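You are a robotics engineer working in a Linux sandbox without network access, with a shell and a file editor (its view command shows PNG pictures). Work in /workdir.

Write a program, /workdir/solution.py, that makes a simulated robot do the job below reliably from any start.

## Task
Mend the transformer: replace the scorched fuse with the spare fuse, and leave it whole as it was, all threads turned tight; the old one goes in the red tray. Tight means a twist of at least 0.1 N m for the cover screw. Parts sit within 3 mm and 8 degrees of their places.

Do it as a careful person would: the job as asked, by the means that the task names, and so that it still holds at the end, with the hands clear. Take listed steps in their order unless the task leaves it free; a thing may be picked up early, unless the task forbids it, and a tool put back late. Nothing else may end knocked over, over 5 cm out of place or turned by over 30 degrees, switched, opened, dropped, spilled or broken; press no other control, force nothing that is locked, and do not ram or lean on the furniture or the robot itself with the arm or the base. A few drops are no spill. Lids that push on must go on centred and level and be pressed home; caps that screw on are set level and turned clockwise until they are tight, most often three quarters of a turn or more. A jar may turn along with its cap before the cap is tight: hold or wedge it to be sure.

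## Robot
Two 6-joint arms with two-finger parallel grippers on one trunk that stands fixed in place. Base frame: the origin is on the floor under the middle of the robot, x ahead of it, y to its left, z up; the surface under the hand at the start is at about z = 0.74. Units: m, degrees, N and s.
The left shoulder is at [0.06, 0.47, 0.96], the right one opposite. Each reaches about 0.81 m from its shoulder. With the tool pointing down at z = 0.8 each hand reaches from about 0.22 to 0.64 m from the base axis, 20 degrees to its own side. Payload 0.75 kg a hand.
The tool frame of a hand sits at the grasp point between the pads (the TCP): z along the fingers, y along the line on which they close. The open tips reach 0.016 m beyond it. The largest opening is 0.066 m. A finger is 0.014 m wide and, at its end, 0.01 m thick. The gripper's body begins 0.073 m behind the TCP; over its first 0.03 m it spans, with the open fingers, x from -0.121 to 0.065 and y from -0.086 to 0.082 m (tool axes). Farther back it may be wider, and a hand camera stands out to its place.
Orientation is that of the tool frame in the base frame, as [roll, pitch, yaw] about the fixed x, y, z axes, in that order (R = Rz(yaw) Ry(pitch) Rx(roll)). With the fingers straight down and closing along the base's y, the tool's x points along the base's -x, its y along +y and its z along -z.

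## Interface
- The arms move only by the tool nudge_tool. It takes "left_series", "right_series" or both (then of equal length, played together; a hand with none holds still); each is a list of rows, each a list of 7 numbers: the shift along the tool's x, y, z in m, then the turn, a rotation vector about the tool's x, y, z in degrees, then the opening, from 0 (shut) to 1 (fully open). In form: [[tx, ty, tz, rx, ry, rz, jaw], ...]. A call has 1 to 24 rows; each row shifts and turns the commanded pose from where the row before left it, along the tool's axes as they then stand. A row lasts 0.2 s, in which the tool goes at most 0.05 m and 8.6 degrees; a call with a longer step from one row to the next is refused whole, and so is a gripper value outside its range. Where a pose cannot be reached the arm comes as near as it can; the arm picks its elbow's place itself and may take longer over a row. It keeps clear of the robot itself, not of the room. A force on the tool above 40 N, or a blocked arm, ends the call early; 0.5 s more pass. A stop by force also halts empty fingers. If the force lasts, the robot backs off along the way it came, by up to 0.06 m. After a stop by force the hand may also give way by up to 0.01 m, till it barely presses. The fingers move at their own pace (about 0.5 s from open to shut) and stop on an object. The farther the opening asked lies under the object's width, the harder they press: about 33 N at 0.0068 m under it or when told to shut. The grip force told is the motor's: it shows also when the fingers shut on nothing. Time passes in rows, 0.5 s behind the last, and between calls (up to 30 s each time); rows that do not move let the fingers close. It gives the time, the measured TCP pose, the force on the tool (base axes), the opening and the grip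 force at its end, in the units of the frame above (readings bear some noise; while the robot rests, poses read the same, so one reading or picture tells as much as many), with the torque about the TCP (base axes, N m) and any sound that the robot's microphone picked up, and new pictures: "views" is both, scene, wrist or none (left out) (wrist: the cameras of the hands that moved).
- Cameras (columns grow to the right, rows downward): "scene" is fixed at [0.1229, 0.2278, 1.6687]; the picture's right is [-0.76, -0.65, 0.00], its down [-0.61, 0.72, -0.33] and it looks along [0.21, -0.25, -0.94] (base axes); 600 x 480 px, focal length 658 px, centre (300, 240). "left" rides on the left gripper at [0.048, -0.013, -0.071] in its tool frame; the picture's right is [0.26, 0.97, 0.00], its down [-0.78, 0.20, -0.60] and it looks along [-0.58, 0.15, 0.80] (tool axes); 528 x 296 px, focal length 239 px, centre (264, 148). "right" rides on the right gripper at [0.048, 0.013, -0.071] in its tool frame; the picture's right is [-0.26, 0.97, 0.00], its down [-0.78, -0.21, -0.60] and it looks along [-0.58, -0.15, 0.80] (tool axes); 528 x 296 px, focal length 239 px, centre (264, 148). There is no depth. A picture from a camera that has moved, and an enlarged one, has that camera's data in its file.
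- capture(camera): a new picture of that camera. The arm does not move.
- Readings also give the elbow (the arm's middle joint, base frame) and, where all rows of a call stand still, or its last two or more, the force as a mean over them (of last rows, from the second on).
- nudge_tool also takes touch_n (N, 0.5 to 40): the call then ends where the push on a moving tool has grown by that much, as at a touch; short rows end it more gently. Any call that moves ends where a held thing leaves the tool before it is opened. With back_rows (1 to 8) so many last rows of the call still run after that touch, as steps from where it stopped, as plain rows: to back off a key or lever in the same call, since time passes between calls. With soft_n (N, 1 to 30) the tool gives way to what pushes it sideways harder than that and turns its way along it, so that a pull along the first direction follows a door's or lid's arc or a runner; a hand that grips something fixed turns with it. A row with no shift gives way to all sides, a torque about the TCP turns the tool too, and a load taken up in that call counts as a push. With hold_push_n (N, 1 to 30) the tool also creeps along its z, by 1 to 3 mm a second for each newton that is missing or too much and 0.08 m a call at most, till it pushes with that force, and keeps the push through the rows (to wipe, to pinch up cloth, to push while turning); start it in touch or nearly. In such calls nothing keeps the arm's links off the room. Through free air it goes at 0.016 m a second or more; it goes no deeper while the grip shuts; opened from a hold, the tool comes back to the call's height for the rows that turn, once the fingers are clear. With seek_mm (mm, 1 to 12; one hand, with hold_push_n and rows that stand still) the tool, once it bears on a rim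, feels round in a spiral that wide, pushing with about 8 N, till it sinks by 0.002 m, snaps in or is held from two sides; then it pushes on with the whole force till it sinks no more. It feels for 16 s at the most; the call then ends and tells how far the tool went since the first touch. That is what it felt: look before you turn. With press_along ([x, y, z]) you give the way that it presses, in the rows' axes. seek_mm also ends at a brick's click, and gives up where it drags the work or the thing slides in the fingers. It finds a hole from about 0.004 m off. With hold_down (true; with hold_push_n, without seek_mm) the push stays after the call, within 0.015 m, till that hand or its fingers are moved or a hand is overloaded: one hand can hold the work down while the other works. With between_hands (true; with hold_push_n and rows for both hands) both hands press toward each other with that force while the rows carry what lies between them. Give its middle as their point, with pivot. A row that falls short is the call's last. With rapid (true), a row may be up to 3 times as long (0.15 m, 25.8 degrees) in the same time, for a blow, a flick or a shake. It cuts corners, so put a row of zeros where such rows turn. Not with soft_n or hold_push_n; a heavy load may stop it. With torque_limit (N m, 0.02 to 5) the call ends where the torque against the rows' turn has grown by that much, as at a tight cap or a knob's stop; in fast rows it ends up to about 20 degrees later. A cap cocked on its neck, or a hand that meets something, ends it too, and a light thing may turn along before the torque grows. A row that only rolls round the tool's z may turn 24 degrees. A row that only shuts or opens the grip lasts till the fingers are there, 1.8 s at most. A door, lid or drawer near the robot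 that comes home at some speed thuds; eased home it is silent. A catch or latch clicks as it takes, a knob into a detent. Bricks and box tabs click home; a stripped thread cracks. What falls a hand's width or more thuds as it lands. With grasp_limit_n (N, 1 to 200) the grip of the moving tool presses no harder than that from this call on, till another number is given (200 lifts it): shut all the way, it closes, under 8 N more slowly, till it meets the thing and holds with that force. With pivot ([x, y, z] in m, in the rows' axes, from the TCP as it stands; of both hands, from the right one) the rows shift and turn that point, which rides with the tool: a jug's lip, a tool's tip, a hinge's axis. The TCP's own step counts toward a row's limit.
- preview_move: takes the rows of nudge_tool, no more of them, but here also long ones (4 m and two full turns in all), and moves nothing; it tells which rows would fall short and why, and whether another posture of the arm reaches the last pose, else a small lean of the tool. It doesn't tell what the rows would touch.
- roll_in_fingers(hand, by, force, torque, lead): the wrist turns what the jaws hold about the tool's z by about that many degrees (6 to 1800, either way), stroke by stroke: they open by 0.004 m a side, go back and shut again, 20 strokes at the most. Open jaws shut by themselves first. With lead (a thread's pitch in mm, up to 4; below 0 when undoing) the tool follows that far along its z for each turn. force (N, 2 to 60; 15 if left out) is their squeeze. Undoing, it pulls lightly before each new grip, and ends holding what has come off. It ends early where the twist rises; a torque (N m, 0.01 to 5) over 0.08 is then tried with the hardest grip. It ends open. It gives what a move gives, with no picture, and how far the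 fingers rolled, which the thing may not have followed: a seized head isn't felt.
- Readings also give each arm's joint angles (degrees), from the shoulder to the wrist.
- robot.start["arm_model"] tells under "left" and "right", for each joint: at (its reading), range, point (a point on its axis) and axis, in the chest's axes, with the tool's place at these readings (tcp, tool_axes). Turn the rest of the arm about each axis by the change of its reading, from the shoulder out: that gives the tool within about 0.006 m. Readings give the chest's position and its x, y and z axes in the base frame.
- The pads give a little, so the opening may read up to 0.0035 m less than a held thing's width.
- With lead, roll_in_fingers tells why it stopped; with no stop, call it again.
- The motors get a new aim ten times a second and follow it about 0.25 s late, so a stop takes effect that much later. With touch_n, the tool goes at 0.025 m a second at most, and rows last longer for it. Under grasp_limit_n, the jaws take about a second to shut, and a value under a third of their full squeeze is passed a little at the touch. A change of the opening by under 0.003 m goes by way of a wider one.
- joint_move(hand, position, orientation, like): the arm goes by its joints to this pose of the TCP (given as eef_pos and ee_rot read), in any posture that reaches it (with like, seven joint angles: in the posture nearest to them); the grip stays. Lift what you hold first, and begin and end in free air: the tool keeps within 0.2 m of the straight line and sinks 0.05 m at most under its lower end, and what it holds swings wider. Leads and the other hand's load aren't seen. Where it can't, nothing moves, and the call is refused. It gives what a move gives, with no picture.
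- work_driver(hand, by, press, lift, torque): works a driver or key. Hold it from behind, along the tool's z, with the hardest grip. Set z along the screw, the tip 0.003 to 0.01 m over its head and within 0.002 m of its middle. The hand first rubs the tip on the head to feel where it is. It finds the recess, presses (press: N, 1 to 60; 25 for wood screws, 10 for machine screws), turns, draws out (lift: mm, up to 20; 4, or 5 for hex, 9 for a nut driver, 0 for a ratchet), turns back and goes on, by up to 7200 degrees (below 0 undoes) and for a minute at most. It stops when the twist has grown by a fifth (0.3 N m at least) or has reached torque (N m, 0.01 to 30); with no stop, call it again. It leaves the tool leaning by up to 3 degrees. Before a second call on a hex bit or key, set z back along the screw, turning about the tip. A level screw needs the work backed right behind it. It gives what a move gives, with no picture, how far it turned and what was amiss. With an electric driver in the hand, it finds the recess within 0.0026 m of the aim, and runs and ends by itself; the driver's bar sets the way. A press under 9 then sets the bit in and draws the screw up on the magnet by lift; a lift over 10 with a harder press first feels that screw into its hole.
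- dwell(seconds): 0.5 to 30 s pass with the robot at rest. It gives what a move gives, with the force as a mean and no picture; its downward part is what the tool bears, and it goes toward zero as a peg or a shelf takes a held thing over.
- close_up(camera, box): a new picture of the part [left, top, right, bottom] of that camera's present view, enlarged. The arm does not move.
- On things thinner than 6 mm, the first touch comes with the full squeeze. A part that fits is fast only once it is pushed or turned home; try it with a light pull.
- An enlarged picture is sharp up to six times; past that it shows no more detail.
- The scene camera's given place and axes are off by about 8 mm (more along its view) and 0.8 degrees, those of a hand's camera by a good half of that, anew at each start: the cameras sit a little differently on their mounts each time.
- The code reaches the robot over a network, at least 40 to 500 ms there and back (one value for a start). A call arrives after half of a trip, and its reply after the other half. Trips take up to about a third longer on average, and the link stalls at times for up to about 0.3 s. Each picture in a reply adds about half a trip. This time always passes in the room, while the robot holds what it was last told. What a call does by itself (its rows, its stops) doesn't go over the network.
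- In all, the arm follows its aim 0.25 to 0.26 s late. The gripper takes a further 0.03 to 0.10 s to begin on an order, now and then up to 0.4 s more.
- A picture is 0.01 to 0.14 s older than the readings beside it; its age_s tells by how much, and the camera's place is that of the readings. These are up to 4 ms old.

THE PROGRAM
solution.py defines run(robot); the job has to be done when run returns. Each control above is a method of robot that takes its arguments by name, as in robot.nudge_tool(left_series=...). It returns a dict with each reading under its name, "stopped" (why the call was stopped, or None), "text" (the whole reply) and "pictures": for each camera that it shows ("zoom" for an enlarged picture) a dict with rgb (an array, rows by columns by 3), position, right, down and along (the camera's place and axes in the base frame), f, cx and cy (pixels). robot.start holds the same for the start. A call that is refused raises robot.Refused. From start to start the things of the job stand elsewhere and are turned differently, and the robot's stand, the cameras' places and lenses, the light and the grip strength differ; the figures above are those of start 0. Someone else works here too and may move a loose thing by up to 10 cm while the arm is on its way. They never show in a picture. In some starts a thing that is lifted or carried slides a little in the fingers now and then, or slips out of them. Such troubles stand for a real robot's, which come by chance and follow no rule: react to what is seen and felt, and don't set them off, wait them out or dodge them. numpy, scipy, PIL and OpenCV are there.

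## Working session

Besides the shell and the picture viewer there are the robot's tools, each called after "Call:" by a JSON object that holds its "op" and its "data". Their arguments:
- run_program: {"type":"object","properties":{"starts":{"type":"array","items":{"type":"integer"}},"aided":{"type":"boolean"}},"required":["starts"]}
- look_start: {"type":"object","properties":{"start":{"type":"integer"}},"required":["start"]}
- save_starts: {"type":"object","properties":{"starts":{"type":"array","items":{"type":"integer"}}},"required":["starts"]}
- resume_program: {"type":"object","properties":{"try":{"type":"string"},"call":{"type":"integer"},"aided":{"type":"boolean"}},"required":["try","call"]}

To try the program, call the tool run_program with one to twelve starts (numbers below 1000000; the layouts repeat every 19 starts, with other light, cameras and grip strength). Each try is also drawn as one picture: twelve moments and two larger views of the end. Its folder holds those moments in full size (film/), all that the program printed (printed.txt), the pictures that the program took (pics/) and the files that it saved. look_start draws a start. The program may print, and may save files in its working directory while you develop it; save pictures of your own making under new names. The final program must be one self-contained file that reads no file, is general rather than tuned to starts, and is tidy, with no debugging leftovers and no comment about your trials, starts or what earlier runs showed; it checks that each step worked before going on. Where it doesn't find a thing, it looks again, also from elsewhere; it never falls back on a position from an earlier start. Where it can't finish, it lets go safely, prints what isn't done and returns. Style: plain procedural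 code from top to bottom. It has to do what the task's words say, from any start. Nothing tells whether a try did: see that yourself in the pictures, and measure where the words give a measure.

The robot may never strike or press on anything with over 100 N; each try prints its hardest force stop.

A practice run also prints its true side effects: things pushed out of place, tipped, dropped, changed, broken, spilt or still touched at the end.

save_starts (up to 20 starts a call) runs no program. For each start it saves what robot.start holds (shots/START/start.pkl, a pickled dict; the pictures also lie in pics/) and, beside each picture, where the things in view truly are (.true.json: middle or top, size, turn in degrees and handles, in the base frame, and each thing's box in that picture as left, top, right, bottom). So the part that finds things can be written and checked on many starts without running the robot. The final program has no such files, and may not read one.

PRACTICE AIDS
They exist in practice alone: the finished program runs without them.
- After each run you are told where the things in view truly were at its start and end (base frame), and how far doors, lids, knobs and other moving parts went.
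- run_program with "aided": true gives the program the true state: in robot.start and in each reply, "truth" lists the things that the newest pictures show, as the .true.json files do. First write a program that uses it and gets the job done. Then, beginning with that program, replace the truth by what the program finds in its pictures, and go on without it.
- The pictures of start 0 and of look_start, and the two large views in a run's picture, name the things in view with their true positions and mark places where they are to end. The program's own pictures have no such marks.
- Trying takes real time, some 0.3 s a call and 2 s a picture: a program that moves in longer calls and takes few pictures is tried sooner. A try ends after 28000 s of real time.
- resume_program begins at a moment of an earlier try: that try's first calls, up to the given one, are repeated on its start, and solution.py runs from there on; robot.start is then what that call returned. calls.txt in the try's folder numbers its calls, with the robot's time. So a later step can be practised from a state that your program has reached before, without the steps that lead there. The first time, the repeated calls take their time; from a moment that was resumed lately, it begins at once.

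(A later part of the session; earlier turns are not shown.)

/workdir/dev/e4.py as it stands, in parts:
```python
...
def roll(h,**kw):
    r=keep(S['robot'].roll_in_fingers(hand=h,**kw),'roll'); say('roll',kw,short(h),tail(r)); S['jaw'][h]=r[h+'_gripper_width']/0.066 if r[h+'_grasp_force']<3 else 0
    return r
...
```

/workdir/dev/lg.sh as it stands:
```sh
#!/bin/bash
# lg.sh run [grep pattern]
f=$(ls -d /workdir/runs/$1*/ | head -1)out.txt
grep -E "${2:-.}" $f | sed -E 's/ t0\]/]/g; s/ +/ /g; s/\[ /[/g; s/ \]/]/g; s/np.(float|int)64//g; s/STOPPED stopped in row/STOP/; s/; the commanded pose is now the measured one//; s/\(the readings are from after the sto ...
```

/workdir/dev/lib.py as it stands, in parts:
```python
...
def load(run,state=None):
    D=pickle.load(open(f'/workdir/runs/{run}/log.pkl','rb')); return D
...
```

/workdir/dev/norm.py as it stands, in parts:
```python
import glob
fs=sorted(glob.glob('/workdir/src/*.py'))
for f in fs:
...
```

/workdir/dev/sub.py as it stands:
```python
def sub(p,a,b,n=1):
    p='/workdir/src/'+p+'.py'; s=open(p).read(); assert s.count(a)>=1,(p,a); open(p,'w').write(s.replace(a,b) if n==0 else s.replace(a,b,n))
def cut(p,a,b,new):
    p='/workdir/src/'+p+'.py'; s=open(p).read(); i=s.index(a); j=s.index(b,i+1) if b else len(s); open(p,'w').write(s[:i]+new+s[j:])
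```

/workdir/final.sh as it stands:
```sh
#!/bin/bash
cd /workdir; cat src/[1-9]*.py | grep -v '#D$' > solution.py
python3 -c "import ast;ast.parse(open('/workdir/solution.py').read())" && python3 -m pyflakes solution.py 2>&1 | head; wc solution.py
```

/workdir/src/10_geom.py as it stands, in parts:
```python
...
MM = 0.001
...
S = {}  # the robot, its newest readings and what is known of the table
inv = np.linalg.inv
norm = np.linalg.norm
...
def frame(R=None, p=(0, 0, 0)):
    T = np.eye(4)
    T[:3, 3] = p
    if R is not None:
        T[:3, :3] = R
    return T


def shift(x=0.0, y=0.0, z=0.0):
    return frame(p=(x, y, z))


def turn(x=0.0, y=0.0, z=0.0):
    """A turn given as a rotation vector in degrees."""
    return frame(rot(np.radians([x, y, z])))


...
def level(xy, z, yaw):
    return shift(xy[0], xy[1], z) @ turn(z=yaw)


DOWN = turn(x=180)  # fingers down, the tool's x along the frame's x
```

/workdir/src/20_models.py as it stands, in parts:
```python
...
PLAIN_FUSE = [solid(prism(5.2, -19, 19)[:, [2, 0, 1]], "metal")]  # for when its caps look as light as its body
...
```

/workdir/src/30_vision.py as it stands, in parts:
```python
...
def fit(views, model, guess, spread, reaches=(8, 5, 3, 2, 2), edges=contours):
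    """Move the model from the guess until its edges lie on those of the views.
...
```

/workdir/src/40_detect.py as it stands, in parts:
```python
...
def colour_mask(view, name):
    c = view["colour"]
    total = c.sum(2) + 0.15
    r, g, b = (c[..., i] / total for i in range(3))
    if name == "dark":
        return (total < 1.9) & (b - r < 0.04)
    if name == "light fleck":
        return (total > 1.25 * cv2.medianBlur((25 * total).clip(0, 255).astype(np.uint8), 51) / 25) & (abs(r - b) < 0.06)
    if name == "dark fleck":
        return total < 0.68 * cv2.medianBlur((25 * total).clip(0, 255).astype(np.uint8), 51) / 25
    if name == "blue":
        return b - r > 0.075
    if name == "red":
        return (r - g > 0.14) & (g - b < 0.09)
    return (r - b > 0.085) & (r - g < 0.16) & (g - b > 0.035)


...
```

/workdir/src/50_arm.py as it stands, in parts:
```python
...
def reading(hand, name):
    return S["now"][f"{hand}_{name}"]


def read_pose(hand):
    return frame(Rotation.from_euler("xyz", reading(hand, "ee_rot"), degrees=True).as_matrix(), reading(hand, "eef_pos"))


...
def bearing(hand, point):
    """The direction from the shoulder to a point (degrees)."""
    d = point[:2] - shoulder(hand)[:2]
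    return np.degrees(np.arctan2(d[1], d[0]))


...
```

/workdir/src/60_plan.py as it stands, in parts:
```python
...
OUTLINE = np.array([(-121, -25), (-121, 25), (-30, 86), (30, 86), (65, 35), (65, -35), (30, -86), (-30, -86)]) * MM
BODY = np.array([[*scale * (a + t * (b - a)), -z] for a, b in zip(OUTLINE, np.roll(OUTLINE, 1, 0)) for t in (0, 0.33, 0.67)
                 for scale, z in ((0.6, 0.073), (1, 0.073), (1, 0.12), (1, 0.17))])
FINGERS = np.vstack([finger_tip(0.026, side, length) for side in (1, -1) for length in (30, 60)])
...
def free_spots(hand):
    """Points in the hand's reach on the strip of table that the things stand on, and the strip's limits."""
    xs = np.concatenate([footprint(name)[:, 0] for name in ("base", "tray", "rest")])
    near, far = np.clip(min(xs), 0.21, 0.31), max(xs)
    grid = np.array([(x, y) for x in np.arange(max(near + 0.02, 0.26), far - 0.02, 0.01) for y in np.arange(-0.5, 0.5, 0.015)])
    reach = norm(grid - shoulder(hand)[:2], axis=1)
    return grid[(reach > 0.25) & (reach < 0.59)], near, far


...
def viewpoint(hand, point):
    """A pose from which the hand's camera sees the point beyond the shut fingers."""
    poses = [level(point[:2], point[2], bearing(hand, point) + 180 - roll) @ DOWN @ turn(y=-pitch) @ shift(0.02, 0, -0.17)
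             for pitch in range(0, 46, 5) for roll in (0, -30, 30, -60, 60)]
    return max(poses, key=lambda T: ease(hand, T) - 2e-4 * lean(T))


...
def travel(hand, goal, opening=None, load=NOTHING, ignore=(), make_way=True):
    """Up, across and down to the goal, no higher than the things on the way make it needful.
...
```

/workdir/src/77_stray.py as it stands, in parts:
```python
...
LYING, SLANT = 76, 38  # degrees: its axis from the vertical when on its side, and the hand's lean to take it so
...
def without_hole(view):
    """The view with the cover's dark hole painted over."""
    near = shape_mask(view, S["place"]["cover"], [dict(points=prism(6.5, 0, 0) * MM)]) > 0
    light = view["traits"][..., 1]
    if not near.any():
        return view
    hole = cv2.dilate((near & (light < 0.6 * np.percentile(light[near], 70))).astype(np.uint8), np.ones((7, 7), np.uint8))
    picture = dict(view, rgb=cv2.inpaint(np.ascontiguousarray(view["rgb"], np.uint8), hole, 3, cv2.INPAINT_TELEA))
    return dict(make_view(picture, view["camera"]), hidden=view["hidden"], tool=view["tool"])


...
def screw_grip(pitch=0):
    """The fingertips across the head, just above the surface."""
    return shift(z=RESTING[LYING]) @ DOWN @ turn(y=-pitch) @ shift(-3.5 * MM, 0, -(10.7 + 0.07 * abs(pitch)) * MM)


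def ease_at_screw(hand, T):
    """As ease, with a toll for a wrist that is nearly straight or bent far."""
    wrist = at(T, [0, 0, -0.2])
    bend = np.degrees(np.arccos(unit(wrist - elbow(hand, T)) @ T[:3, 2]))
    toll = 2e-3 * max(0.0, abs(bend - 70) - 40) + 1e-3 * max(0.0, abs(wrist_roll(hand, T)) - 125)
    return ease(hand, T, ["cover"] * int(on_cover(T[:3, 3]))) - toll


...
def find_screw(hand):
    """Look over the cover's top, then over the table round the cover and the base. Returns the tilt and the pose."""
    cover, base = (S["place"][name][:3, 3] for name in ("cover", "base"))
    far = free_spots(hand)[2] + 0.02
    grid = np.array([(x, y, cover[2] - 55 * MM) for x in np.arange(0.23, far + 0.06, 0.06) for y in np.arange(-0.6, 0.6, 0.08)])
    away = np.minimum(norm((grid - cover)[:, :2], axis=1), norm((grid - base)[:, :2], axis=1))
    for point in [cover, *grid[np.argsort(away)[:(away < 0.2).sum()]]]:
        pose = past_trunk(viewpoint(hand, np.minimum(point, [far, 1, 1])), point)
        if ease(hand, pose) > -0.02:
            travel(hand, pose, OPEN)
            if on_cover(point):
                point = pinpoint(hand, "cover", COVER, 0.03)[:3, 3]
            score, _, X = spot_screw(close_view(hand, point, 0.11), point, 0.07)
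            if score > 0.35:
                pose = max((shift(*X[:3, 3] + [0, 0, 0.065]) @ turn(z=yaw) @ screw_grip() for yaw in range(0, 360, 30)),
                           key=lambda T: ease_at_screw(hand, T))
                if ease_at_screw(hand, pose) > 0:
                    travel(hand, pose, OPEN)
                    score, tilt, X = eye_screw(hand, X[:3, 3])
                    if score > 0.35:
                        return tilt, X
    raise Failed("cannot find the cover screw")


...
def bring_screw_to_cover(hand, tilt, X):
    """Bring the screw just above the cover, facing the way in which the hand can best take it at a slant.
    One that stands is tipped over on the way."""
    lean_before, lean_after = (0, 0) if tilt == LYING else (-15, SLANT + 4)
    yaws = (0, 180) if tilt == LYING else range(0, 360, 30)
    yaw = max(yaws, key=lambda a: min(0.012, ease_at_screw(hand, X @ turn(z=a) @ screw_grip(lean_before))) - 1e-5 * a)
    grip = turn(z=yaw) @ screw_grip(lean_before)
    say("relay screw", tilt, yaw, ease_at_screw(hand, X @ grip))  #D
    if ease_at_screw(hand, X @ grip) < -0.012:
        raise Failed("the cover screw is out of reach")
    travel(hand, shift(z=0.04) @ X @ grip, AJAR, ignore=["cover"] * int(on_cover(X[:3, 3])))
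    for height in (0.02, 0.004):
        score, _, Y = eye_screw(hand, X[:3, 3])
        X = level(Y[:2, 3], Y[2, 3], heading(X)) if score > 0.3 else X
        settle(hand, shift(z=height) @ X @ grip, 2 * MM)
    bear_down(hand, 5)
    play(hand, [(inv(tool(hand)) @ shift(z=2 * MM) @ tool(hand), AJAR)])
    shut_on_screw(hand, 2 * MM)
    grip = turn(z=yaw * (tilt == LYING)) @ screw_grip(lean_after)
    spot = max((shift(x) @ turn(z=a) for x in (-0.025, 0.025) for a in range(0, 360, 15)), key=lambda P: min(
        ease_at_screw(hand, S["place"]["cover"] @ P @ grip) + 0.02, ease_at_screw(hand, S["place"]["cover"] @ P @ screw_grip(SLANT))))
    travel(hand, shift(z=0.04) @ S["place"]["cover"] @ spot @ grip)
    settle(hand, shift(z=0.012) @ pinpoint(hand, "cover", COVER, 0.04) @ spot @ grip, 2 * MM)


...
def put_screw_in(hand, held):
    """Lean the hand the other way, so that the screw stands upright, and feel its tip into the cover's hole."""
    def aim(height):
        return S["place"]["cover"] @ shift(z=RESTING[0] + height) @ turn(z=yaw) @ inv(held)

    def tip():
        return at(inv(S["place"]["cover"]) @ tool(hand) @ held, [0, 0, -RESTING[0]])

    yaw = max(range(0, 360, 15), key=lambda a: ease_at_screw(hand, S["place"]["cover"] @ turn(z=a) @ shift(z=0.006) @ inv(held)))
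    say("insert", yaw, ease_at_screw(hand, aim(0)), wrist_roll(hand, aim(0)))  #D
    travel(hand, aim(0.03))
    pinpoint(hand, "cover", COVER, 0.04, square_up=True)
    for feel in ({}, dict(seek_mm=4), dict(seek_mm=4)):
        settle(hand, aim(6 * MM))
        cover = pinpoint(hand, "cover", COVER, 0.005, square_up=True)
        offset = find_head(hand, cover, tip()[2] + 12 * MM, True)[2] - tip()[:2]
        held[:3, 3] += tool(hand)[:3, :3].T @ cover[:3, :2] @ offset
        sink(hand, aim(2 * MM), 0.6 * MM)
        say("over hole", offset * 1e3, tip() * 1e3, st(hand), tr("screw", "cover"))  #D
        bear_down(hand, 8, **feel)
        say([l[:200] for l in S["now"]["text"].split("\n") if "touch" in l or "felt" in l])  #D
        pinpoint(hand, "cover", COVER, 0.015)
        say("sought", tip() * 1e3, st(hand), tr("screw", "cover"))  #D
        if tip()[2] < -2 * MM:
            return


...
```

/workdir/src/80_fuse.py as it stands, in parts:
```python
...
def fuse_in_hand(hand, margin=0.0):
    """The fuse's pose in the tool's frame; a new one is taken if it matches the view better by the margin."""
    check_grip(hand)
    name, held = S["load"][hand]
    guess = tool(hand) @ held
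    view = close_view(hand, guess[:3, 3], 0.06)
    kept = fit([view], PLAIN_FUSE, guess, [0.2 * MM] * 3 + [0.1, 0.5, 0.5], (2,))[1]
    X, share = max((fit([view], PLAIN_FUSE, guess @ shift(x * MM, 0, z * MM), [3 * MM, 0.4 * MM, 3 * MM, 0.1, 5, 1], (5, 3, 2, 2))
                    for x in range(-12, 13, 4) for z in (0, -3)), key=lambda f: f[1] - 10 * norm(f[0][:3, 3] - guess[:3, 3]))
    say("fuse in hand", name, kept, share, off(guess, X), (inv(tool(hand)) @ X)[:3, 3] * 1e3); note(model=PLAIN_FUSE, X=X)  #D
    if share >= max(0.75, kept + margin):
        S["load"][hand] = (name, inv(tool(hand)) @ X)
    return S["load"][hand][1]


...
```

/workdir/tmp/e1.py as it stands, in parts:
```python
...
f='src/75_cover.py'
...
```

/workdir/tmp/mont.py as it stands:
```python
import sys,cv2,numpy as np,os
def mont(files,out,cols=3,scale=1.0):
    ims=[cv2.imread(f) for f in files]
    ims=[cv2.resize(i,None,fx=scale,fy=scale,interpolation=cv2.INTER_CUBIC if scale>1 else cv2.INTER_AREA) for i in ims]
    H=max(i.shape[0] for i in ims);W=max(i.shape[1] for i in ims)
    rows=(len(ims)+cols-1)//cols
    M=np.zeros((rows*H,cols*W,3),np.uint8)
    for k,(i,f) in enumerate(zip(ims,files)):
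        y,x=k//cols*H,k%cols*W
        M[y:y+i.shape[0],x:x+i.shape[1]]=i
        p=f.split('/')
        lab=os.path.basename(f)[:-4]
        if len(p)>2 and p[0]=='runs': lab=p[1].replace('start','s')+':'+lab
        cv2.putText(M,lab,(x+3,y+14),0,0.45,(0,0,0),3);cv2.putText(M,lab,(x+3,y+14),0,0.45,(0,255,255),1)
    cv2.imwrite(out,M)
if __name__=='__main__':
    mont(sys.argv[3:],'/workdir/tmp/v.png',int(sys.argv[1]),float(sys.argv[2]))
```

```bash
cd /workdir && python3 - <<'E'
import sys,glob; sys.path.insert(0,'dev')
from sub import *
def any_sub(a,b):
    hits=[f for f in glob.glob('src/*.py') if a in open(f).read()]
    assert len(hits)==1,(a,hits)
    s=open(hits[0]).read(); open(hits[0],'w').write(s.replace(a,b))
any_sub('''        return (total > 1.25 * cv2.medianBlur((25 * total).clip(0, 255).astype(np.uint8), 51) / 25) & (abs(r - b) < 0.06)''',
'''        around = cv2.medianBlur((25 * total).clip(0, 255).astype(np.uint8), 51) / 25
        return (total > 1.25 * around) & (abs(r - b) < 0.06)''')
any_sub('''    return frame(Rotation.from_euler("xyz", reading(hand, "ee_rot"), degrees=True).as_matrix(), reading(hand, "eef_pos"))''',
'''    axes = Rotation.from_euler("xyz", reading(hand, "ee_rot"), degrees=True).as_matrix()
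    return frame(axes, reading(hand, "eef_pos"))''')
any_sub('''for a, b in zip(OUTLINE, np.roll(OUTLINE, 1, 0)) for t in (0, 0.33, 0.67)
                 for scale, z''','''for a, b in zip(OUTLINE, np.roll(OUTLINE, 1, 0))
                 for t in (0, 0.33, 0.67) for scale, z''')
any_sub('''far - 0.02, 0.01) for y in np.arange(-0.5, 0.5, 0.015)])''','''far - 0.02, 0.01)
                     for y in np.arange(-0.5, 0.5, 0.015)])''')
any_sub('''    poses = [level(point[:2], point[2], bearing(hand, point) + 180 - roll) @ DOWN @ turn(y=-pitch) @ shift(0.02, 0, -0.17)
''','''    yaw = bearing(hand, point) + 180
    poses = [level(point[:2], point[2], yaw - roll) @ DOWN @ turn(y=-pitch) @ shift(0.02, 0, -0.17)
''')
any_sub('''    hole = cv2.dilate((near & (light < 0.6 * np.percentile(light[near], 70))).astype(np.uint8), np.ones((7, 7), np.uint8))
''','''    dark = near & (light < 0.6 * np.percentile(light[near], 70))
    hole = cv2.dilate(dark.astype(np.uint8), np.ones((7, 7), np.uint8))
''')
any_sub('''np.arange(0.23, far + 0.06, 0.06) for y in np.arange(-0.6, 0.6, 0.08)])''','''np.arange(0.23, far + 0.06, 0.06)
                     for y in np.arange(-0.6, 0.6, 0.08)])''')
any_sub('''    spot = max((shift(x) @ turn(z=a) for x in (-0.025, 0.025) for a in range(0, 360, 15)), key=lambda P: min(
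        ease_at_screw(hand, S["place"]["cover"] @ P @ grip) + 0.02, ease_at_screw(hand, S["place"]["cover"] @ P @ screw_grip(SLANT))))
    travel(hand, shift(z=0.04) @ S["place"]["cover"] @ spot @ grip)
''','''    cover = S["place"]["cover"]
    spot = max((shift(x) @ turn(z=a) for x in (-0.025, 0.025) for a in range(0, 360, 15)), key=lambda P: min(
        ease_at_screw(hand, cover @ P @ grip) + 0.02, ease_at_screw(hand, cover @ P @ screw_grip(SLANT))))
    travel(hand, shift(z=0.04) @ cover @ spot @ grip)
''')
any_sub('''    yaw = max(range(0, 360, 15), key=lambda a: ease_at_screw(hand, S["place"]["cover"] @ turn(z=a) @ shift(z=0.006) @ inv(held)))
''','''    yaw = max(range(0, 360, 15),
              key=lambda a: ease_at_screw(hand, S["place"]["cover"] @ turn(z=a) @ shift(z=0.006) @ inv(held)))
''')
any_sub('''    X, share = max((fit([view], PLAIN_FUSE, guess @ shift(x * MM, 0, z * MM), [3 * MM, 0.4 * MM, 3 * MM, 0.1, 5, 1], (5, 3, 2, 2))
                    for x in range(-12, 13, 4) for z in (0, -3)), key=lambda f: f[1] - 10 * norm(f[0][:3, 3] - guess[:3, 3]))
''','''    spread = [3 * MM, 0.4 * MM, 3 * MM, 0.1, 5, 1]
    fits = [fit([view], PLAIN_FUSE, guess @ shift(x * MM, 0, z * MM), spread, (5, 3, 2, 2))
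            for x in range(-12, 13, 4) for z in (0, -3)]
    X, share = max(fits, key=lambda f: f[1] - 10 * norm(f[0][:3, 3] - guess[:3, 3]))
''')
E
./final.sh; python3 dev/lint.py | tail -1; sed -n 76,175p src/70_screw.py
```

```text
python3.13: No module named pyflakes
 2099 12640 93963 solution.py
max line 120 triple blank 0
    gripped = grip_head(hand, roll)
    before, stopped, turned = heading(tool(hand)), None, 0.0
    if gripped:
        stopped = play(hand, [(STILL, SHUT)] * 2 + spin(degrees, SHUT, step), hold_push_n=5, **options)
        turned = degrees / 2 + wrap(before - heading(tool(hand)) - degrees / 2)
    held = gripped and width(hand) > 7.5 * MM
    say("stroke", gripped, turned, st(hand), tr("screw", "base"))  #D
    eased, lifted = shift(z=-0.5 * MM * max(0.0, push(hand))), shift(z=-0.028)
    release = [(eased, S["jaw"][hand]), (eased, AJAR), (eased, AJAR), (lifted, AJAR)]
    if play(hand, release + spin(-turned, AJAR, start=lifted)):
        set_jaws(hand, AJAR)
        travel(hand, over_screw(hand, roll, 0.028))
    S["slack"][hand][1] = -SLACK[1] / 2
    return turned * held, held and "torque" in (stopped or "")


def stroke(hand, roll, degrees, step=22, **options):
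    """One turn of the wrist and a look at what it did. Returns how far the fingers turned,
    how far the screw's cross stayed behind them, and whether the twist stopped them."""
    cross, rise = S["cross"], S["rise"]
    turned, felt = wrench(hand, roll, degrees, step, **options)
    S["tipped"] = sight_screw(hand) > 3 * MM and rise > 4 * MM
    lag = abs(wrap(4 * (cross - S["cross"] - turned))) / 4
    if lag < 20:
        S["rise"] = np.clip(rise - turned / 360 * PITCH, 0, THREAD)
    say("lag", lag, "rise", S["rise"] * 1e3, "TIPPED" * bool(S["tipped"]))  #D
    return abs(turned), lag, felt


def draw_out_transformer(hand):
    """If the transformer stands too near the trunk for the hand, draw it a little away by its screw."""
    for _ in range(2):
        X = S["place"]["cover"]
        grips = [(X @ COVER_GRIP, OPEN)] + [(X @ turn(z=flip) @ SEAT @ fuse_grip(), AJAR) for flip in (0, 180)]
        distance = shortfall(hand, "base", grips, ["cover", "base"])
        if distance < 5 * MM:
            return
        roll = np.clip(wrist_roll(hand, shift(*X[:3, 3]) @ DOWN), -135, 135)
        come_to_screw(hand, roll)
        if grip_head(hand, roll):
            remember("cover", drag(hand, "base", distance) @ S["place"]["cover"])
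        set_jaws(hand, AJAR)
        inspect_screw(hand, S["rise"])


def loosen_screw(hand):
    """Undo the screw until it is out of its thread; it stays standing in the cover's hole."""
    approach(hand, "cover", best_grip(hand, "cover", COVER_GRIP, ["base"]))
    height, _ = inspect_screw(hand, S["rise"])
    S.setdefault("facing", heading(S["place"]["cover"]))
    if abs(height - S["rise"]) > 3.5 * MM:
        S["rise"] = np.clip(height, 0, THREAD - 1 * MM)
    draw_out_transformer(hand)
    low, high = stroke_range(hand)
    come_to_screw(hand, high)
    left = max(THREAD - S["rise"], 2 * MM) / PITCH * 360 + 400
    for _ in range(5000 // (high - low)):
        turned, lag, _ = stroke(hand, high, low - high)
        left -= turned * (lag < 20)
        if left < 0 or S["tipped"]:
            height, offset = inspect_screw(hand, THREAD)
            if norm(offset) > 3 * MM if S["tipped"] else height > THREAD - 1.5 * MM:
                S["rise"] = THREAD
                return
            come_to_screw(hand, high)
    S["rise"] = min(S["rise"], THREAD - 1 * MM)
    raise Failed("the cover screw does not come loose")


def tighten_screw(hand):
    """Run the screw in until at least the twist asked for is felt, it turns no more and its head is down."""
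    approach(hand, "cover", best_grip(hand, "cover", COVER_GRIP, ["base"]))
    if S["rise"] > 4 * MM and screw_astray(hand, S["rise"]):
        S["rise"] = THREAD
        close_transformer(hand)
    low, high = stroke_range(hand)
    come_to_screw(hand, low)
    running, felt, twist_limit = True, False, 0.13
    for _ in range(32):
        if running and S["rise"] > 1.2 * MM:
            turned, lag, _ = stroke(hand, low, high - low)
            running = S["rise"] > 3 * MM or (turned > 0 and lag < 20)
        elif not felt:
            turned, lag, felt = stroke(hand, low, 130, step=5.5, torque_limit=twist_limit)
            if lag > 20:
                twist_limit = max(TIGHT, twist_limit - 0.015)
        else:
            turned, lag, _ = stroke(hand, low, 45, step=4)
            if turned > 40 and lag > 30:
                break
            felt = turned < 40 or lag > 8
        if S["tipped"]:
            raise Failed("the cover screw seems to have tipped over")
    else:
        raise Failed("the cover screw does not get tight")
    S["rise"] = np.clip(inspect_screw(hand, 0.0)[0], 0, THREAD)
    if S["rise"] > 3.5 * MM:
        raise Failed("the cover screw sticks before it is down")
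```

```bash
cd /workdir && for s in 112 113 115 118 119 120 121 123; do echo == $s; dev/lg.sh 056_start$s 'stroke True|lag|STOP|MARK tight' 130 | awk '/MARK tight/{f=1} f' | grep -v MARK | tail -7 | sed -E 's/\[screw \[[^]]*, (\.[0-9]+)\] (y[-0-9]+)[^]]*\] \[base \[[^]]*\] /z\1 \2 base /; s/F=\[[^]]*\]//; s/^[0-9]+ t[0-9]+ //; s/ rise.*//' | cut -c1-90 | paste -sd'|' ; done
```

```text
== 112
stroke True 44.098  Tz=0.09 w=9.4 z.796 y-23 base y-120]|lag .902|STOP 18 (right hand): the torque grew by the amount asked|stroke True 76.505  Tz=-.03 w=9.4 z.796 y-42 base y-120]|lag 28.495|stroke True 43.903  Tz=0.22 w=9.6 z.796 y-43 base y-120]|lag 43.097
== 113
stroke True 129.27  Tz=0.13 w=9.5 z.796 y45 base y-79]|lag .27|STOP 10 (right hand): the torque grew by the amount asked|stroke True 38.138  Tz=-.03 w=8.8 z.796 y13 base y-79]|lag 2.138|stroke True 43.836  Tz=0.19 w=8.9 z.796 y7 base y-79]|lag 37.836
== 115
stroke True 129.396  Tz=0.15 w=9.4 z.796 y131 base y-15]|lag 9.396|STOP 21 (right hand): the torque grew by the amount asked|stroke True 96.111  Tz=-.11 w=9.5 z.796 y74 base y-15 t1]|lag 39.111|stroke True 44.3  Tz=0.05 w=9.1 z.797 y74 base y-15 t2]|lag 44.3
== 118
stroke True 238.571  Tz=0.21 w=9.1 z.796 y-87 base y-121]|lag 34.429|STOP 9 (right hand): the torque grew by the amount asked|stroke True 26.898  Tz=-.06 w=9.7 z.796 y-90 base y-121]|lag 23.898|stroke True 44.563  Tz=0.11 w=9.5 z.796 y-90 base y-121]|lag 44.563
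== 119
stroke True 43.998  Tz=0.09 w=9.8 z.796 y5 base y-82]|lag 7.998|STOP 7 (right hand): the torque grew by the amount asked|stroke True 21.222  Tz=-.02 w=9.2 z.796 y-9 base y-83]|lag 6.222|stroke True 44.759  Tz=-.02 w=9.0 z.796 y-10 base y-83]|lag 44.759
== 120
stroke True 129.59  Tz=0.01 w=9.4 z.796 y-54 base y-75]|lag 18.59|STOP 8 (right hand): the torque grew by the amount asked|stroke True 21.48  Tz=-.08 w=9.6 z.796 y-55 base y-75]|lag 21.48|stroke True 43.762  Tz=0.09 w=9.8 z.796 y-56 base y-75]|lag 40.762
== 121
stroke True 28.501  Tz=-.06 w=9.9 z.796 y-51 base y-154]|lag 1.501|stroke True 43.511  Tz=0.19 w=9.3 z.796 y-77 base y-154]|STOP 2 (right hand): the force on the tool passed its limit at 40 N |lag 13.511|stroke True 43.606  Tz=0.16 w=9.5 z.796 y-80 base y-154]|lag 40.606
== 123
STOP 15 (right hand): the torque grew by the amount asked|stroke True 59.887  Tz=-.12 w=9.3 z.796 y133 base y-81]|lag 2.887|stroke True 43.261  Tz=0.28 w=9.6 z.796 y115 base y-81]|lag 19.261|stroke True 43.161  Tz=0.21 w=9.6 z.796 y111 base y-82]|lag 40.161
```

Call:
{"op": "run_program", "data": {"starts": [124,125,126,127,128,129,130,131,132,133,134,135]}}

```text
start 124: the program ran to its end; ended at 775 s after 461 calls; force stops 0; side effects: none; picture: runs/058_start124/film.png
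truly, at the start (base frame, m): transformer base middle [0.283, -0.21, 0.768], turned -112.0 degrees; blue transformer cover middle [0.288, -0.197, 0.772], turned -112.0 degrees; spare fuse middle [0.244, -0.001, 0.764], turned -100.0 degrees; cover screw middle [0.288, -0.197, 0.796], turned -112.0 degrees; red tray top [0.347, -0.044, 0.744], turned -88.0 degrees; orange screwdriver middle [0.295, -0.407, 0.85], turned -113.0 degrees; wooden fuse rest middle [0.242, -0.019, 0.751], turned -100.0 degrees; red tray middle [0.347, -0.044, 0.752], turned -88.0 degrees; wooden tool stand middle [0.297, -0.402, 0.773], turned -107.0 degrees; transformer leaflet middle [0.599, -0.066, 0.873], turned -98.0 degrees
truly, at the end (base frame, m): transformer base middle [0.285, -0.204, 0.768], turned -116.0 degrees; blue transformer cover middle [0.292, -0.191, 0.772], turned -116.0 degrees; spare fuse middle [0.275, -0.224, 0.772], turned -116.0 degrees; cover screw middle [0.291, -0.192, 0.796], turned -179.0 degrees; scorched fuse middle [0.352, -0.042, 0.749], turned -125.0 degrees; red tray top [0.347, -0.044, 0.744], turned -88.0 degrees; orange screwdriver middle [0.295, -0.407, 0.85], turned -113.0 degrees; wooden tool stand middle [0.297, -0.402, 0.773], turned -107.0 degrees; brown mailer right inner wall middle [0.295, 0.631, 0.741], turned to 0.0 degrees (shut 90.0, open 0.0); brown mailer right wall top middle [0.295, 0.67, 0.741], turned to 0.0 degrees (shut 90.0, open 0.0)
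truly, parts that move: brown mailer right inner wall turns from 90 (shut) to 0 (open) degrees: 0 at the start, 0 to 0 on the way, 0 at the end; brown mailer right wall top turns from 90 (shut) to 0 (open) degrees: 0 at the start, 0 to 0 on the way, 0 at the end
open_transformer: the cover screw is not to be seen

start 125: the program ran to its end; ended at 838 s after 439 calls; force stops 0; side effects: none; picture: runs/058_start125/film.png
truly, at the start (base frame, m): transformer base middle [0.451, -0.101, 0.768], turned -116.0 degrees; blue transformer cover middle [0.457, -0.089, 0.772], turned -116.0 degrees; spare fuse middle [0.34, 0.084, 0.764], turned -98.0 degrees; cover screw middle [0.457, -0.089, 0.796], turned -116.0 degrees; red tray top [0.321, -0.056, 0.744], turned 91.0 degrees; orange screwdriver middle [0.464, -0.275, 0.85], turned -129.0 degrees; wooden fuse rest middle [0.339, 0.066, 0.751], turned -98.0 degrees; red tray middle [0.321, -0.056, 0.752], turned 91.0 degrees; wooden tool stand middle [0.467, -0.271, 0.773], turned -123.0 degrees; transformer leaflet middle [0.695, -0.025, 0.873], turned -73.0 degrees
truly, at the end (base frame, m): transformer base middle [0.45, -0.104, 0.768], turned -117.0 degrees; blue transformer cover middle [0.456, -0.092, 0.772], turned -117.0 degrees; spare fuse middle [0.439, -0.124, 0.772], turned -117.0 degrees; cover screw middle [0.456, -0.092, 0.796], turned -47.0 degrees; scorched fuse middle [0.327, -0.053, 0.749], turned -121.0 degrees; red tray top [0.321, -0.056, 0.744], turned 91.0 degrees; orange screwdriver middle [0.464, -0.275, 0.85], turned -129.0 degrees; wooden tool stand middle [0.467, -0.271, 0.773], turned -123.0 degrees; wooden fuse rest middle [0.338, 0.067, 0.751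], turned -99.0 degrees; red tray middle [0.321, -0.056, 0.752], turned 91.0 degrees

start 126: the program ran to its end; ended at 808 s after 513 calls; force stops 2, the hardest at 40 N; side effects: none; picture: runs/058_start126/film.png
truly, at the start (base frame, m): transformer base middle [0.242, -0.225, 0.768], turned -82.0 degrees; blue transformer cover middle [0.24, -0.211, 0.772], turned -82.0 degrees; spare fuse middle [0.319, 0.141, 0.764], turned -111.0 degrees; cover screw middle [0.24, -0.211, 0.796], turned -82.0 degrees; red tray top [0.351, -0.036, 0.744], turned -117.0 degrees; red tray middle [0.351, -0.036, 0.752], turned -117.0 degrees; wooden fuse rest middle [0.313, 0.124, 0.751], turned -111.0 degrees; orange screwdriver middle [0.404, -0.3, 0.85], turned -73.0 degrees; wooden tool stand middle [0.402, -0.295, 0.773], turned -67.0 degrees; transformer leaflet middle [0.609, -0.085, 0.873], turned -93.0 degrees
truly, at the end (base frame, m): transformer base middle [0.247, -0.211, 0.768], turned -82.0 degrees; blue transformer cover middle [0.245, -0.197, 0.772], turned -82.0 degrees; spare fuse middle [0.25, -0.233, 0.772], turned 98.0 degrees; cover screw middle [0.245, -0.197, 0.796], turned 83.0 degrees; scorched fuse middle [0.35, -0.028, 0.749], turned -128.0 degrees; red tray top [0.351, -0.036, 0.744], turned -117.0 degrees; orange screwdriver middle [0.404, -0.3, 0.85], turned -73.0 degrees; wooden tool stand middle [0.402, -0.295, 0.773], turned -67.0 degrees; wooden fuse rest middle [0.314, 0.124, 0.751], turned -111.0 degrees

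start 127: the program ran to its end; ended at 853 s after 467 calls; force stops 1, the hardest at 40 N; side effects: none; picture: runs/058_start127/film.png
truly, at the start (base frame, m): transformer base middle [0.283, -0.315, 0.768], turned -72.0 degrees; blue transformer cover middle [0.279, -0.302, 0.772], turned -72.0 degrees; spare fuse middle [0.224, -0.074, 0.764], turned -97.0 degrees; cover screw middle [0.279, -0.302, 0.796], turned -72.0 degrees; red tray top [0.44, -0.02, 0.744], turned -90.0 degrees; orange screwdriver middle [0.445, -0.488, 0.85], turned -122.0 degrees; wooden fuse rest middle [0.223, -0.092, 0.751], turned -97.0 degrees; red tray middle [0.44, -0.02, 0.752], turned -90.0 degrees; wooden tool stand middle [0.448, -0.483, 0.773], turned -116.0 degrees; transformer leaflet middle [0.649, -0.125, 0.873], turned -77.0 degrees
truly, at the end (base frame, m): transformer base middle [0.287, -0.307, 0.768], turned -74.0 degrees; blue transformer cover middle [0.283, -0.294, 0.772], turned -73.0 degrees; spare fuse middle [0.293, -0.328, 0.772], turned -74.0 degrees; cover screw middle [0.283, -0.293, 0.796], turned 20.0 degrees; scorched fuse middle [0.442, -0.011, 0.749], turned -128.0 degrees; red tray top [0.44, -0.02, 0.744], turned -90.0 degrees; orange screwdriver middle [0.445, -0.488, 0.85], turned -122.0 degrees; wooden tool stand middle [0.448, -0.483, 0.773], turned -116.0 degrees; brown mailer right inner wall middle [0.345, 0.581, 0.741], turned to 0.0 degrees (shut 90.0, open 0.0); cream cord switch middle [0.47, 0.5, 0.748], turned -20.0 degrees; wooden fuse rest middle [0.258, -0.09, 0.751], turned -96.0 degrees; brown mailer right wall top middle [0.345, 0.62, 0.741], turned to 0.0 degrees (shut 90.0, open 0.0); brown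 mailer right front ear middle [0.248, 0.672, 0.741], turned to -0.0 degrees (shut 90.0, open 0.0); brown mailer right outer wall middle [0.345, 0.66, 0.741], turned to -0.0 degrees (shut 90.0, open 0.0)
truly, parts that move: brown mailer right wall top turns from 90 (shut) to 0 (open) degrees: 0 at the start, 0 to 0 on the way, 0 at the end; brown mailer right front ear turns from 90 (shut) to 0 (open) degrees: -0 at the start, -0 to -0 on the way, -0 at the end; brown mailer right outer wall turns from 90 (shut) to 0 (open) degrees: -0 at the start, -0 to -0 on the way, -0 at the end; brown mailer right inner wall turns from 90 (shut) to 0 (open) degrees: 0 at the start, 0 to 0 on the way, 0 at the end

start 128: the program ran to its end; ended at 1037 s after 482 calls; force stops 0; side effects: none; picture: runs/058_start128/film.png
truly, at the start (base frame, m): transformer base middle [0.408, -0.093, 0.768], turned -114.0 degrees; blue transformer cover middle [0.414, -0.08, 0.772], turned -114.0 degrees; spare fuse middle [0.403, 0.129, 0.764], turned -84.0 degrees; cover screw middle [0.414, -0.08, 0.796], turned -114.0 degrees; red tray middle [0.274, 0.178, 0.752], turned -1.0 degrees; wooden fuse rest middle [0.406, 0.111, 0.751], turned -84.0 degrees; orange screwdriver middle [0.43, -0.301, 0.85], turned -122.0 degrees; wooden tool stand middle [0.433, -0.296, 0.773], turned -116.0 degrees; transformer leaflet middle [0.674, -0.037, 0.873], turned -109.0 degrees
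truly, at the end (base frame, m): transformer base middle [0.41, -0.092, 0.768], turned -114.0 degrees; blue transformer cover middle [0.416, -0.079, 0.772], turned -114.0 degrees; spare fuse middle [0.4, -0.113, 0.772], turned -114.0 degrees; cover screw middle [0.415, -0.079, 0.796], turned 92.0 degrees; orange screwdriver middle [0.43, -0.301, 0.85], turned -122.0 degrees; wooden tool stand middle [0.433, -0.296, 0.773], turned -116.0 degrees; red tray middle [0.274, 0.178, 0.752], turned -1.0 degrees; wooden fuse rest middle [0.405, 0.111, 0.751], turned -83.0 degrees; cream cord switch middle [0.47, 0.6, 0.748], turned -20.0 degrees

start 129: the program ran to its end; ended at 885 s after 476 calls; force stops 1, the hardest at 40 N; side effects: none; picture: runs/058_start129/film.png
truly, at the start (base frame, m): transformer base middle [0.338, -0.156, 0.768], turned -155.0 degrees; blue transformer cover middle [0.351, -0.15, 0.772], turned -155.0 degrees; spare fuse middle [0.23, 0.092, 0.764], turned -98.0 degrees; cover screw middle [0.351, -0.15, 0.796], turned -155.0 degrees; red tray top [0.37, -0.002, 0.744], turned 8.0 degrees; orange screwdriver middle [0.39, -0.296, 0.85], turned -127.0 degrees; red tray middle [0.37, -0.002, 0.752], turned 8.0 degrees; wooden tool stand middle [0.393, -0.291, 0.773], turned -121.0 degrees; wooden fuse rest middle [0.228, 0.074, 0.751], turned -98.0 degrees; transformer leaflet middle [0.585, -0.172, 0.873], turned -83.0 degrees
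truly, at the end (base frame, m): transformer base middle [0.332, -0.159, 0.768], turned -155.0 degrees; blue transformer cover middle [0.345, -0.153, 0.772], turned -155.0 degrees; spare fuse middle [0.311, -0.168, 0.772], turned -155.0 degrees; cover screw middle [0.344, -0.153, 0.796], turned -114.0 degrees; scorched fuse middle [0.374, -0.002, 0.749], turned -121.0 degrees; red tray top [0.37, -0.002, 0.744], turned 8.0 degrees; orange screwdriver middle [0.39, -0.296, 0.85], turned -127.0 degrees; wooden tool stand middle [0.393, -0.291, 0.773], turned -121.0 degrees; wooden fuse rest middle [0.241, 0.073, 0.751], turned -98.0 degrees
truly, parts that move: brown mailer right inner wall turns from 90 (shut) to 0 (open) degrees: 0 at the start, 0 to 0 on the way, 0 at the end

start 130: the program ran to its end; ended at 696 s after 437 calls; force stops 0; side effects: none; picture: runs/058_start130/film.png
truly, at the start (base frame, m): transformer base middle [0.228, -0.049, 0.768], turned -83.0 degrees; blue transformer cover middle [0.226, -0.036, 0.772], turned -83.0 degrees; spare fuse middle [0.382, 0.23, 0.764], turned -110.0 degrees; cover screw middle [0.226, -0.036, 0.796], turned -83.0 degrees; red tray top [0.371, 0.047, 0.744], turned -148.0 degrees; orange screwdriver middle [0.299, -0.253, 0.85], turned -77.0 degrees; wooden fuse rest middle [0.376, 0.213, 0.751], turned -110.0 degrees; red tray middle [0.371, 0.047, 0.752], turned -148.0 degrees; transformer leaflet middle [0.602, 0.091, 0.873], turned -96.0 degrees; wooden tool stand middle [0.298, -0.248, 0.773], turned -71.0 degrees
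truly, at the end (base frame, m): transformer base middle [0.238, -0.058, 0.768], turned -81.0 degrees; blue transformer cover middle [0.236, -0.044, 0.772], turned -81.0 degrees; cover screw middle [0.236, -0.044, 0.796], turned 1.0 degrees; scorched fuse middle [0.374, 0.046, 0.749], turned -55.0 degrees; red tray top [0.371, 0.047, 0.744], turned -148.0 degrees; orange screwdriver middle [0.299, -0.253, 0.85], turned -77.0 degrees; wooden tool stand middle [0.298, -0.248, 0.773], turned -71.0 degrees; wooden fuse rest middle [0.374, 0.214, 0.751], turned -109.0 degrees

start 131: the program ran to its end; ended at 793 s after 516 calls; force stops 0; side effects: none; picture: runs/058_start131/film.png
truly, at the start (base frame, m): transformer base middle [0.27, -0.075, 0.768], turned -117.0 degrees; blue transformer cover middle [0.276, -0.062, 0.772], turned -117.0 degrees; spare fuse middle [0.239, 0.098, 0.764], turned -83.0 degrees; cover screw middle [0.276, -0.062, 0.796], turned -117.0 degrees; red tray top [0.338, 0.14, 0.744], turned -108.0 degrees; orange screwdriver middle [0.281, -0.327, 0.85], turned -64.0 degrees; wooden tool stand middle [0.279, -0.323, 0.773], turned -58.0 degrees; red tray middle [0.338, 0.14, 0.752], turned -108.0 degrees; wooden fuse rest middle [0.242, 0.081, 0.751], turned -83.0 degrees; transformer leaflet middle [0.619, -0.046, 0.873], turned -75.0 degrees
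truly, at the end (base frame, m): transformer base middle [0.264, -0.079, 0.768], turned -119.0 degrees; blue transformer cover middle [0.271, -0.067, 0.772], turned -119.0 degrees; spare fuse middle [0.252, -0.099, 0.772], turned -119.0 degrees; cover screw middle [0.27, -0.066, 0.796], turned -49.0 degrees; scorched fuse middle [0.345, 0.15, 0.749], turned -113.0 degrees; red tray top [0.338, 0.14, 0.744], turned -108.0 degrees; orange screwdriver middle [0.281, -0.327, 0.85], turned -64.0 degrees; wooden tool stand middle [0.279, -0.323, 0.773], turned -58.0 degrees; red tray middle [0.338, 0.14, 0.752], turned -108.0 degrees; wooden fuse rest middle [0.24, 0.081, 0.751], turned -82.0 degrees
open_transformer: the cover slipped out of the fingers
fit_spare: the spare is not where it was
close_transformer: the cover slipped out of the fingers

start 132: the program ran to its end; ended at 781 s after 438 calls; force stops 0; side effects: none; picture: runs/058_start132/film.png
truly, at the start (base frame, m): transformer base middle [0.35, -0.175, 0.768], turned -81.0 degrees; blue transformer cover middle [0.348, -0.161, 0.772], turned -81.0 degrees; spare fuse middle [0.202, 0.078, 0.764], turned -53.0 degrees; cover screw middle [0.348, -0.161, 0.796], turned -81.0 degrees; red tray top [0.345, 0.021, 0.744], turned 81.0 degrees; orange screwdriver middle [0.339, -0.375, 0.85], turned -74.0 degrees; red tray middle [0.345, 0.021, 0.752], turned 81.0 degrees; wooden fuse rest middle [0.214, 0.064, 0.751], turned -53.0 degrees; wooden tool stand middle [0.337, -0.37, 0.773], turned -68.0 degrees; transformer leaflet middle [0.597, -0.15, 0.873], turned -98.0 degrees
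truly, at the end (base frame, m): transformer base middle [0.349, -0.172, 0.768], turned -86.0 degrees; blue transformer cover middle [0.348, -0.159, 0.772], turned -86.0 degrees; spare fuse middle [0.351, -0.195, 0.772], turned -86.0 degrees; cover screw middle [0.348, -0.158, 0.796], turned -6.0 degrees; scorched fuse middle [0.348, 0.029, 0.749], turned -125.0 degrees; red tray top [0.345, 0.021, 0.744], turned 81.0 degrees; orange screwdriver middle [0.339, -0.375, 0.85], turned -74.0 degrees; wooden tool stand middle [0.337, -0.37, 0.773], turned -68.0 degrees; wooden fuse rest middle [0.247, 0.059, 0.751], turned -50.0 degrees
truly, parts that move: brown mailer right inner wall turns from 90 (shut) to 0 (open) degrees: 0 at the start, 0 to 0 on the way, 0 at the end; brown mailer right wall top turns from 90 (shut) to 0 (open) degrees: 0 at the start, 0 to 0 on the way, 0 at the end

start 133: the program ran to its end; ended at 722 s after 417 calls; force stops 0; side effects: none; picture: runs/058_start133/film.png
truly, at the start (base frame, m): transformer base middle [0.259, -0.012, 0.768], turned -103.0 degrees; blue transformer cover middle [0.262, 0.002, 0.772], turned -103.0 degrees; spare fuse middle [0.212, 0.216, 0.764], turned -86.0 degrees; cover screw middle [0.262, 0.002, 0.796], turned -103.0 degrees; red tray top [0.369, -0.012, 0.744], turned 95.0 degrees; orange screwdriver middle [0.416, -0.214, 0.85], turned -70.0 degrees; wooden fuse rest middle [0.214, 0.198, 0.751], turned -86.0 degrees; red tray middle [0.369, -0.012, 0.752], turned 95.0 degrees; wooden tool stand middle [0.414, -0.21, 0.773], turned -65.0 degrees; transformer leaflet middle [0.616, 0.048, 0.873], turned -91.0 degrees
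truly, at the end (base frame, m): transformer base middle [0.256, -0.011, 0.768], turned -104.0 degrees; blue transformer cover middle [0.259, 0.003, 0.772], turned -104.0 degrees; cover screw middle [0.26, 0.002, 0.796], turned -18.0 degrees; scorched fuse middle [0.373, -0.017, 0.749], turned -30.0 degrees; red tray top [0.369, -0.012, 0.744], turned 95.0 degrees; orange screwdriver middle [0.416, -0.214, 0.85], turned -70.0 degrees; wooden fuse rest middle [0.249, 0.198, 0.751], turned -85.0 degrees; wooden tool stand middle [0.414, -0.21, 0.773], turned -65.0 degrees

start 134: the program ran to its end; ended at 980 s after 483 calls; force stops 1, the hardest at 43 N; side effects: none; picture: runs/058_start134/film.png
truly, at the start (base frame, m): transformer base middle [0.313, -0.034, 0.768], turned -12.0 degrees; blue transformer cover middle [0.299, -0.031, 0.772], turned -12.0 degrees; spare fuse middle [0.318, 0.114, 0.764], turned -97.0 degrees; cover screw middle [0.299, -0.031, 0.796], turned -12.0 degrees; red tray top [0.44, 0.13, 0.744], turned -90.0 degrees; orange screwdriver middle [0.471, -0.287, 0.85], turned -90.0 degrees; wooden fuse rest middle [0.317, 0.096, 0.751], turned -97.0 degrees; red tray middle [0.44, 0.13, 0.752], turned -90.0 degrees; wooden tool stand middle [0.471, -0.282, 0.773], turned -84.0 degrees; transformer leaflet middle [0.701, -0.036, 0.873], turned -82.0 degrees
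truly, at the end (base frame, m): transformer base middle [0.314, -0.033, 0.768], turned -16.0 degrees; blue transformer cover middle [0.301, -0.029, 0.772], turned -17.0 degrees; spare fuse middle [0.337, -0.039, 0.772], turned -16.0 degrees; cover screw middle [0.301, -0.029, 0.796], turned 92.0 degrees; scorched fuse middle [0.448, 0.12, 0.749], turned 61.0 degrees; red tray top [0.44, 0.13, 0.744], turned -90.0 degrees; orange screwdriver middle [0.471, -0.287, 0.85], turned -90.0 degrees; wooden tool stand middle [0.471, -0.282, 0.773], turned -84.0 degrees; wooden fuse rest middle [0.316, 0.097, 0.751], turned -96.0 degrees; red tray middle [0.44, 0.13, 0.752], turned -90.0 degrees
fit_spare: the fingers missed the spare fuse

start 135: the program ran to its end; ended at 1032 s after 556 calls; force stops 0; side effects: none; picture: runs/058_start135/film.png
truly, at the start (base frame, m): transformer base middle [0.3, -0.183, 0.768], turned -86.0 degrees; blue transformer cover middle [0.299, -0.169, 0.772], turned -86.0 degrees; spare fuse middle [0.225, 0.092, 0.764], turned -90.0 degrees; red tray top [0.357, -0.023, 0.744], turned -18.0 degrees; red tray middle [0.357, -0.023, 0.752], turned -18.0 degrees; orange screwdriver middle [0.432, -0.26, 0.85], turned -77.0 degrees; wooden fuse rest middle [0.225, 0.074, 0.751], turned -90.0 degrees; wooden tool stand middle [0.431, -0.255, 0.773], turned -71.0 degrees; transformer leaflet middle [0.662, -0.046, 0.873], turned -88.0 degrees
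truly, at the end (base frame, m): transformer base middle [0.305, -0.179, 0.768], turned -88.0 degrees; blue transformer cover middle [0.305, -0.166, 0.772], turned -88.0 degrees; spare fuse middle [0.305, -0.202, 0.772], turned -88.0 degrees; cover screw middle [0.304, -0.165, 0.796], turned 58.0 degrees; orange screwdriver middle [0.432, -0.26, 0.85], turned -77.0 degrees; wooden tool stand middle [0.431, -0.255, 0.773], turned -71.0 degrees; wooden fuse rest middle [0.245, 0.074, 0.751], turned -89.0 degrees; cream cord switch middle [0.42, 0.6, 0.748], turned -20.0 degrees
truly, parts that move: brown mailer right inner wall turns from 90 (shut) to 0 (open) degrees: 0 at the start, 0 to 0 on the way, 0 at the end
```

```bash
cd /workdir && cat dev/mont.py; ls runs/058_start128 runs/058_start128/film; ls runs/058_start128/pics | wc -l; ls runs/058_start128/pics | head -8; sed -n 1,5p runs/058_start128/calls.txt | cut -c1-200; grep -n 'def bin_old_fuse' -A32 src/80_fuse.py | cut -d- -f2-
```

```text
import sys,glob,cv2,numpy as np
run,cols,scale=sys.argv[1],int(sys.argv[2]),float(sys.argv[3])
d=glob.glob(f'/workdir/runs/{run}*/')[0]
ims=[]
for n in sys.argv[4:]:
    for f in sorted(glob.glob(f'{d}pics/{int(n):03d}_*.png')):
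        im=cv2.imread(f); im=cv2.resize(im,(int(528*scale),int(296*scale)),interpolation=cv2.INTER_AREA)
        cv2.putText(im,f.split('/')[-1][:-4],(4,14),0,0.45,(0,255,255),1); ims.append(im)
while len(ims)%cols: ims.append(ims[0]*0)
cv2.imwrite('/workdir/tmp/v.png',np.vstack([np.hstack(ims[i:i+cols]) for i in range(0,len(ims),cols)]))
runs/058_start128:
calls.txt
film
film.png
pics
printed.txt
solution.py

runs/058_start128/film:
00_0s.png
01_37s.png
02_84s.png
03_128s.png
04_183s.png
05_257s.png
06_321s.png
07_448s.png
08_624s.png
09_776s.png
10_911s.png
11_1037s.png
316
000_left.json
000_left.png
000_right.json
000_right.png
000_scene.json
000_scene.png
006_scene.json
006_scene.png
1 1.6 s nudge_tool
2 3.1 s nudge_tool
3 5.7 s nudge_tool
4 8.6 s nudge_tool
5 9.1 s capture
195:def bin_old_fuse(hand):
    """Take the old fuse to the tray, by way of the table and the other hand if it must be."""
    if S["where"]["scorched"] != "tray":
        if S["where"]["scorched"] == "table":
            hand, pitch = fetcher("scorched")
            take_fuse(hand, "scorched", pitch)
        else:
            take_fuse(hand, "scorched")
        if not drop_in_tray(hand):
            other = HANDS[hand == "left"]
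            _, spot, pitch = max(((*relay_place(hand, other, p, "scorched"), p) for p in (0, 10, 20)),
                                 key=lambda option: option[0] - 4e-4 * option[2])
            lay_fuse(hand, spot)
            hand = other
            take_fuse(hand, "scorched", pitch)
            if not drop_in_tray(hand):
                raise Failed("the tray is out of reach")
        if not tray_filled(look_at_tray(hand)) and not tray_filled_from_above():
            raise Failed("the scorched fuse is not in the tray")
    S["where"]["scorched"] = "tray"
    S["place"].pop("scorched", None)


def tray_filled_from_above():
    """Look into the tray from other sides, since its near wall hides a strip of its floor."""
    return any(recognise("tray", [view]) and tray_filled(view) for view in overview(*OVERVIEWS[0]))


def ease_at_fuse(hand, name, pitch):
    grip = best_grip(hand, name, fuse_grip(pitch), ["rest"])
    return ease(hand, S["place"][name] @ grip, [name, "rest"])
```

```bash
cd /workdir && cat > dev/check.py <<'E'
import sys,glob,cv2,json,numpy as np
ims=[]
for a in sys.argv[1:]:
    run,kind=a.split(':'); d=glob.glob(f'/workdir/runs/*_start{run}/')[-1] if run.isdigit() else f'/workdir/runs/{run}/'
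    best=None
    for f in sorted(glob.glob(d+'pics/*.png'),key=lambda f:int(f.split('/')[-1].split('_')[0])):
        if 'scene' in f or 'zoom' in f: continue
        im=cv2.imread(f).astype(float); b,g,r=im[...,0],im[...,1],im[...,2]
        J=json.load(open(f[:-3]+'json')); z=J['position'][2]
        red=(r>1.7*g)&(r>1.6*b)&(r>50)&(g<1.35*b); blue=(b>1.35*r)&(b>50)
        if kind=='t':
            c=red[40:230,150:380].mean()
            if c>0.08 and (best is None or c>0.6*best[1]): best=(f,max(c,best[1] if best else 0))
        elif blue[:,130:400].mean()<0.03 and z<0.93: best=(f,0)
    im=cv2.imread(best[0])[:,100:428]; cv2.putText(im,run+' '+best[0].split('/')[-1][:-4],(4,14),0,0.45,(0,255,255),1); ims.append(im)
c=min(4,len(ims))
while len(ims)%c: ims.append(ims[0]*0)
cv2.imwrite('/workdir/tmp/v.png',np.vstack([np.hstack(ims[i:i+c]) for i in range(0,len(ims),c)]))
E
python3 dev/check.py 128:t 135:t 130:b 133:b
```

```text
(no output)
```

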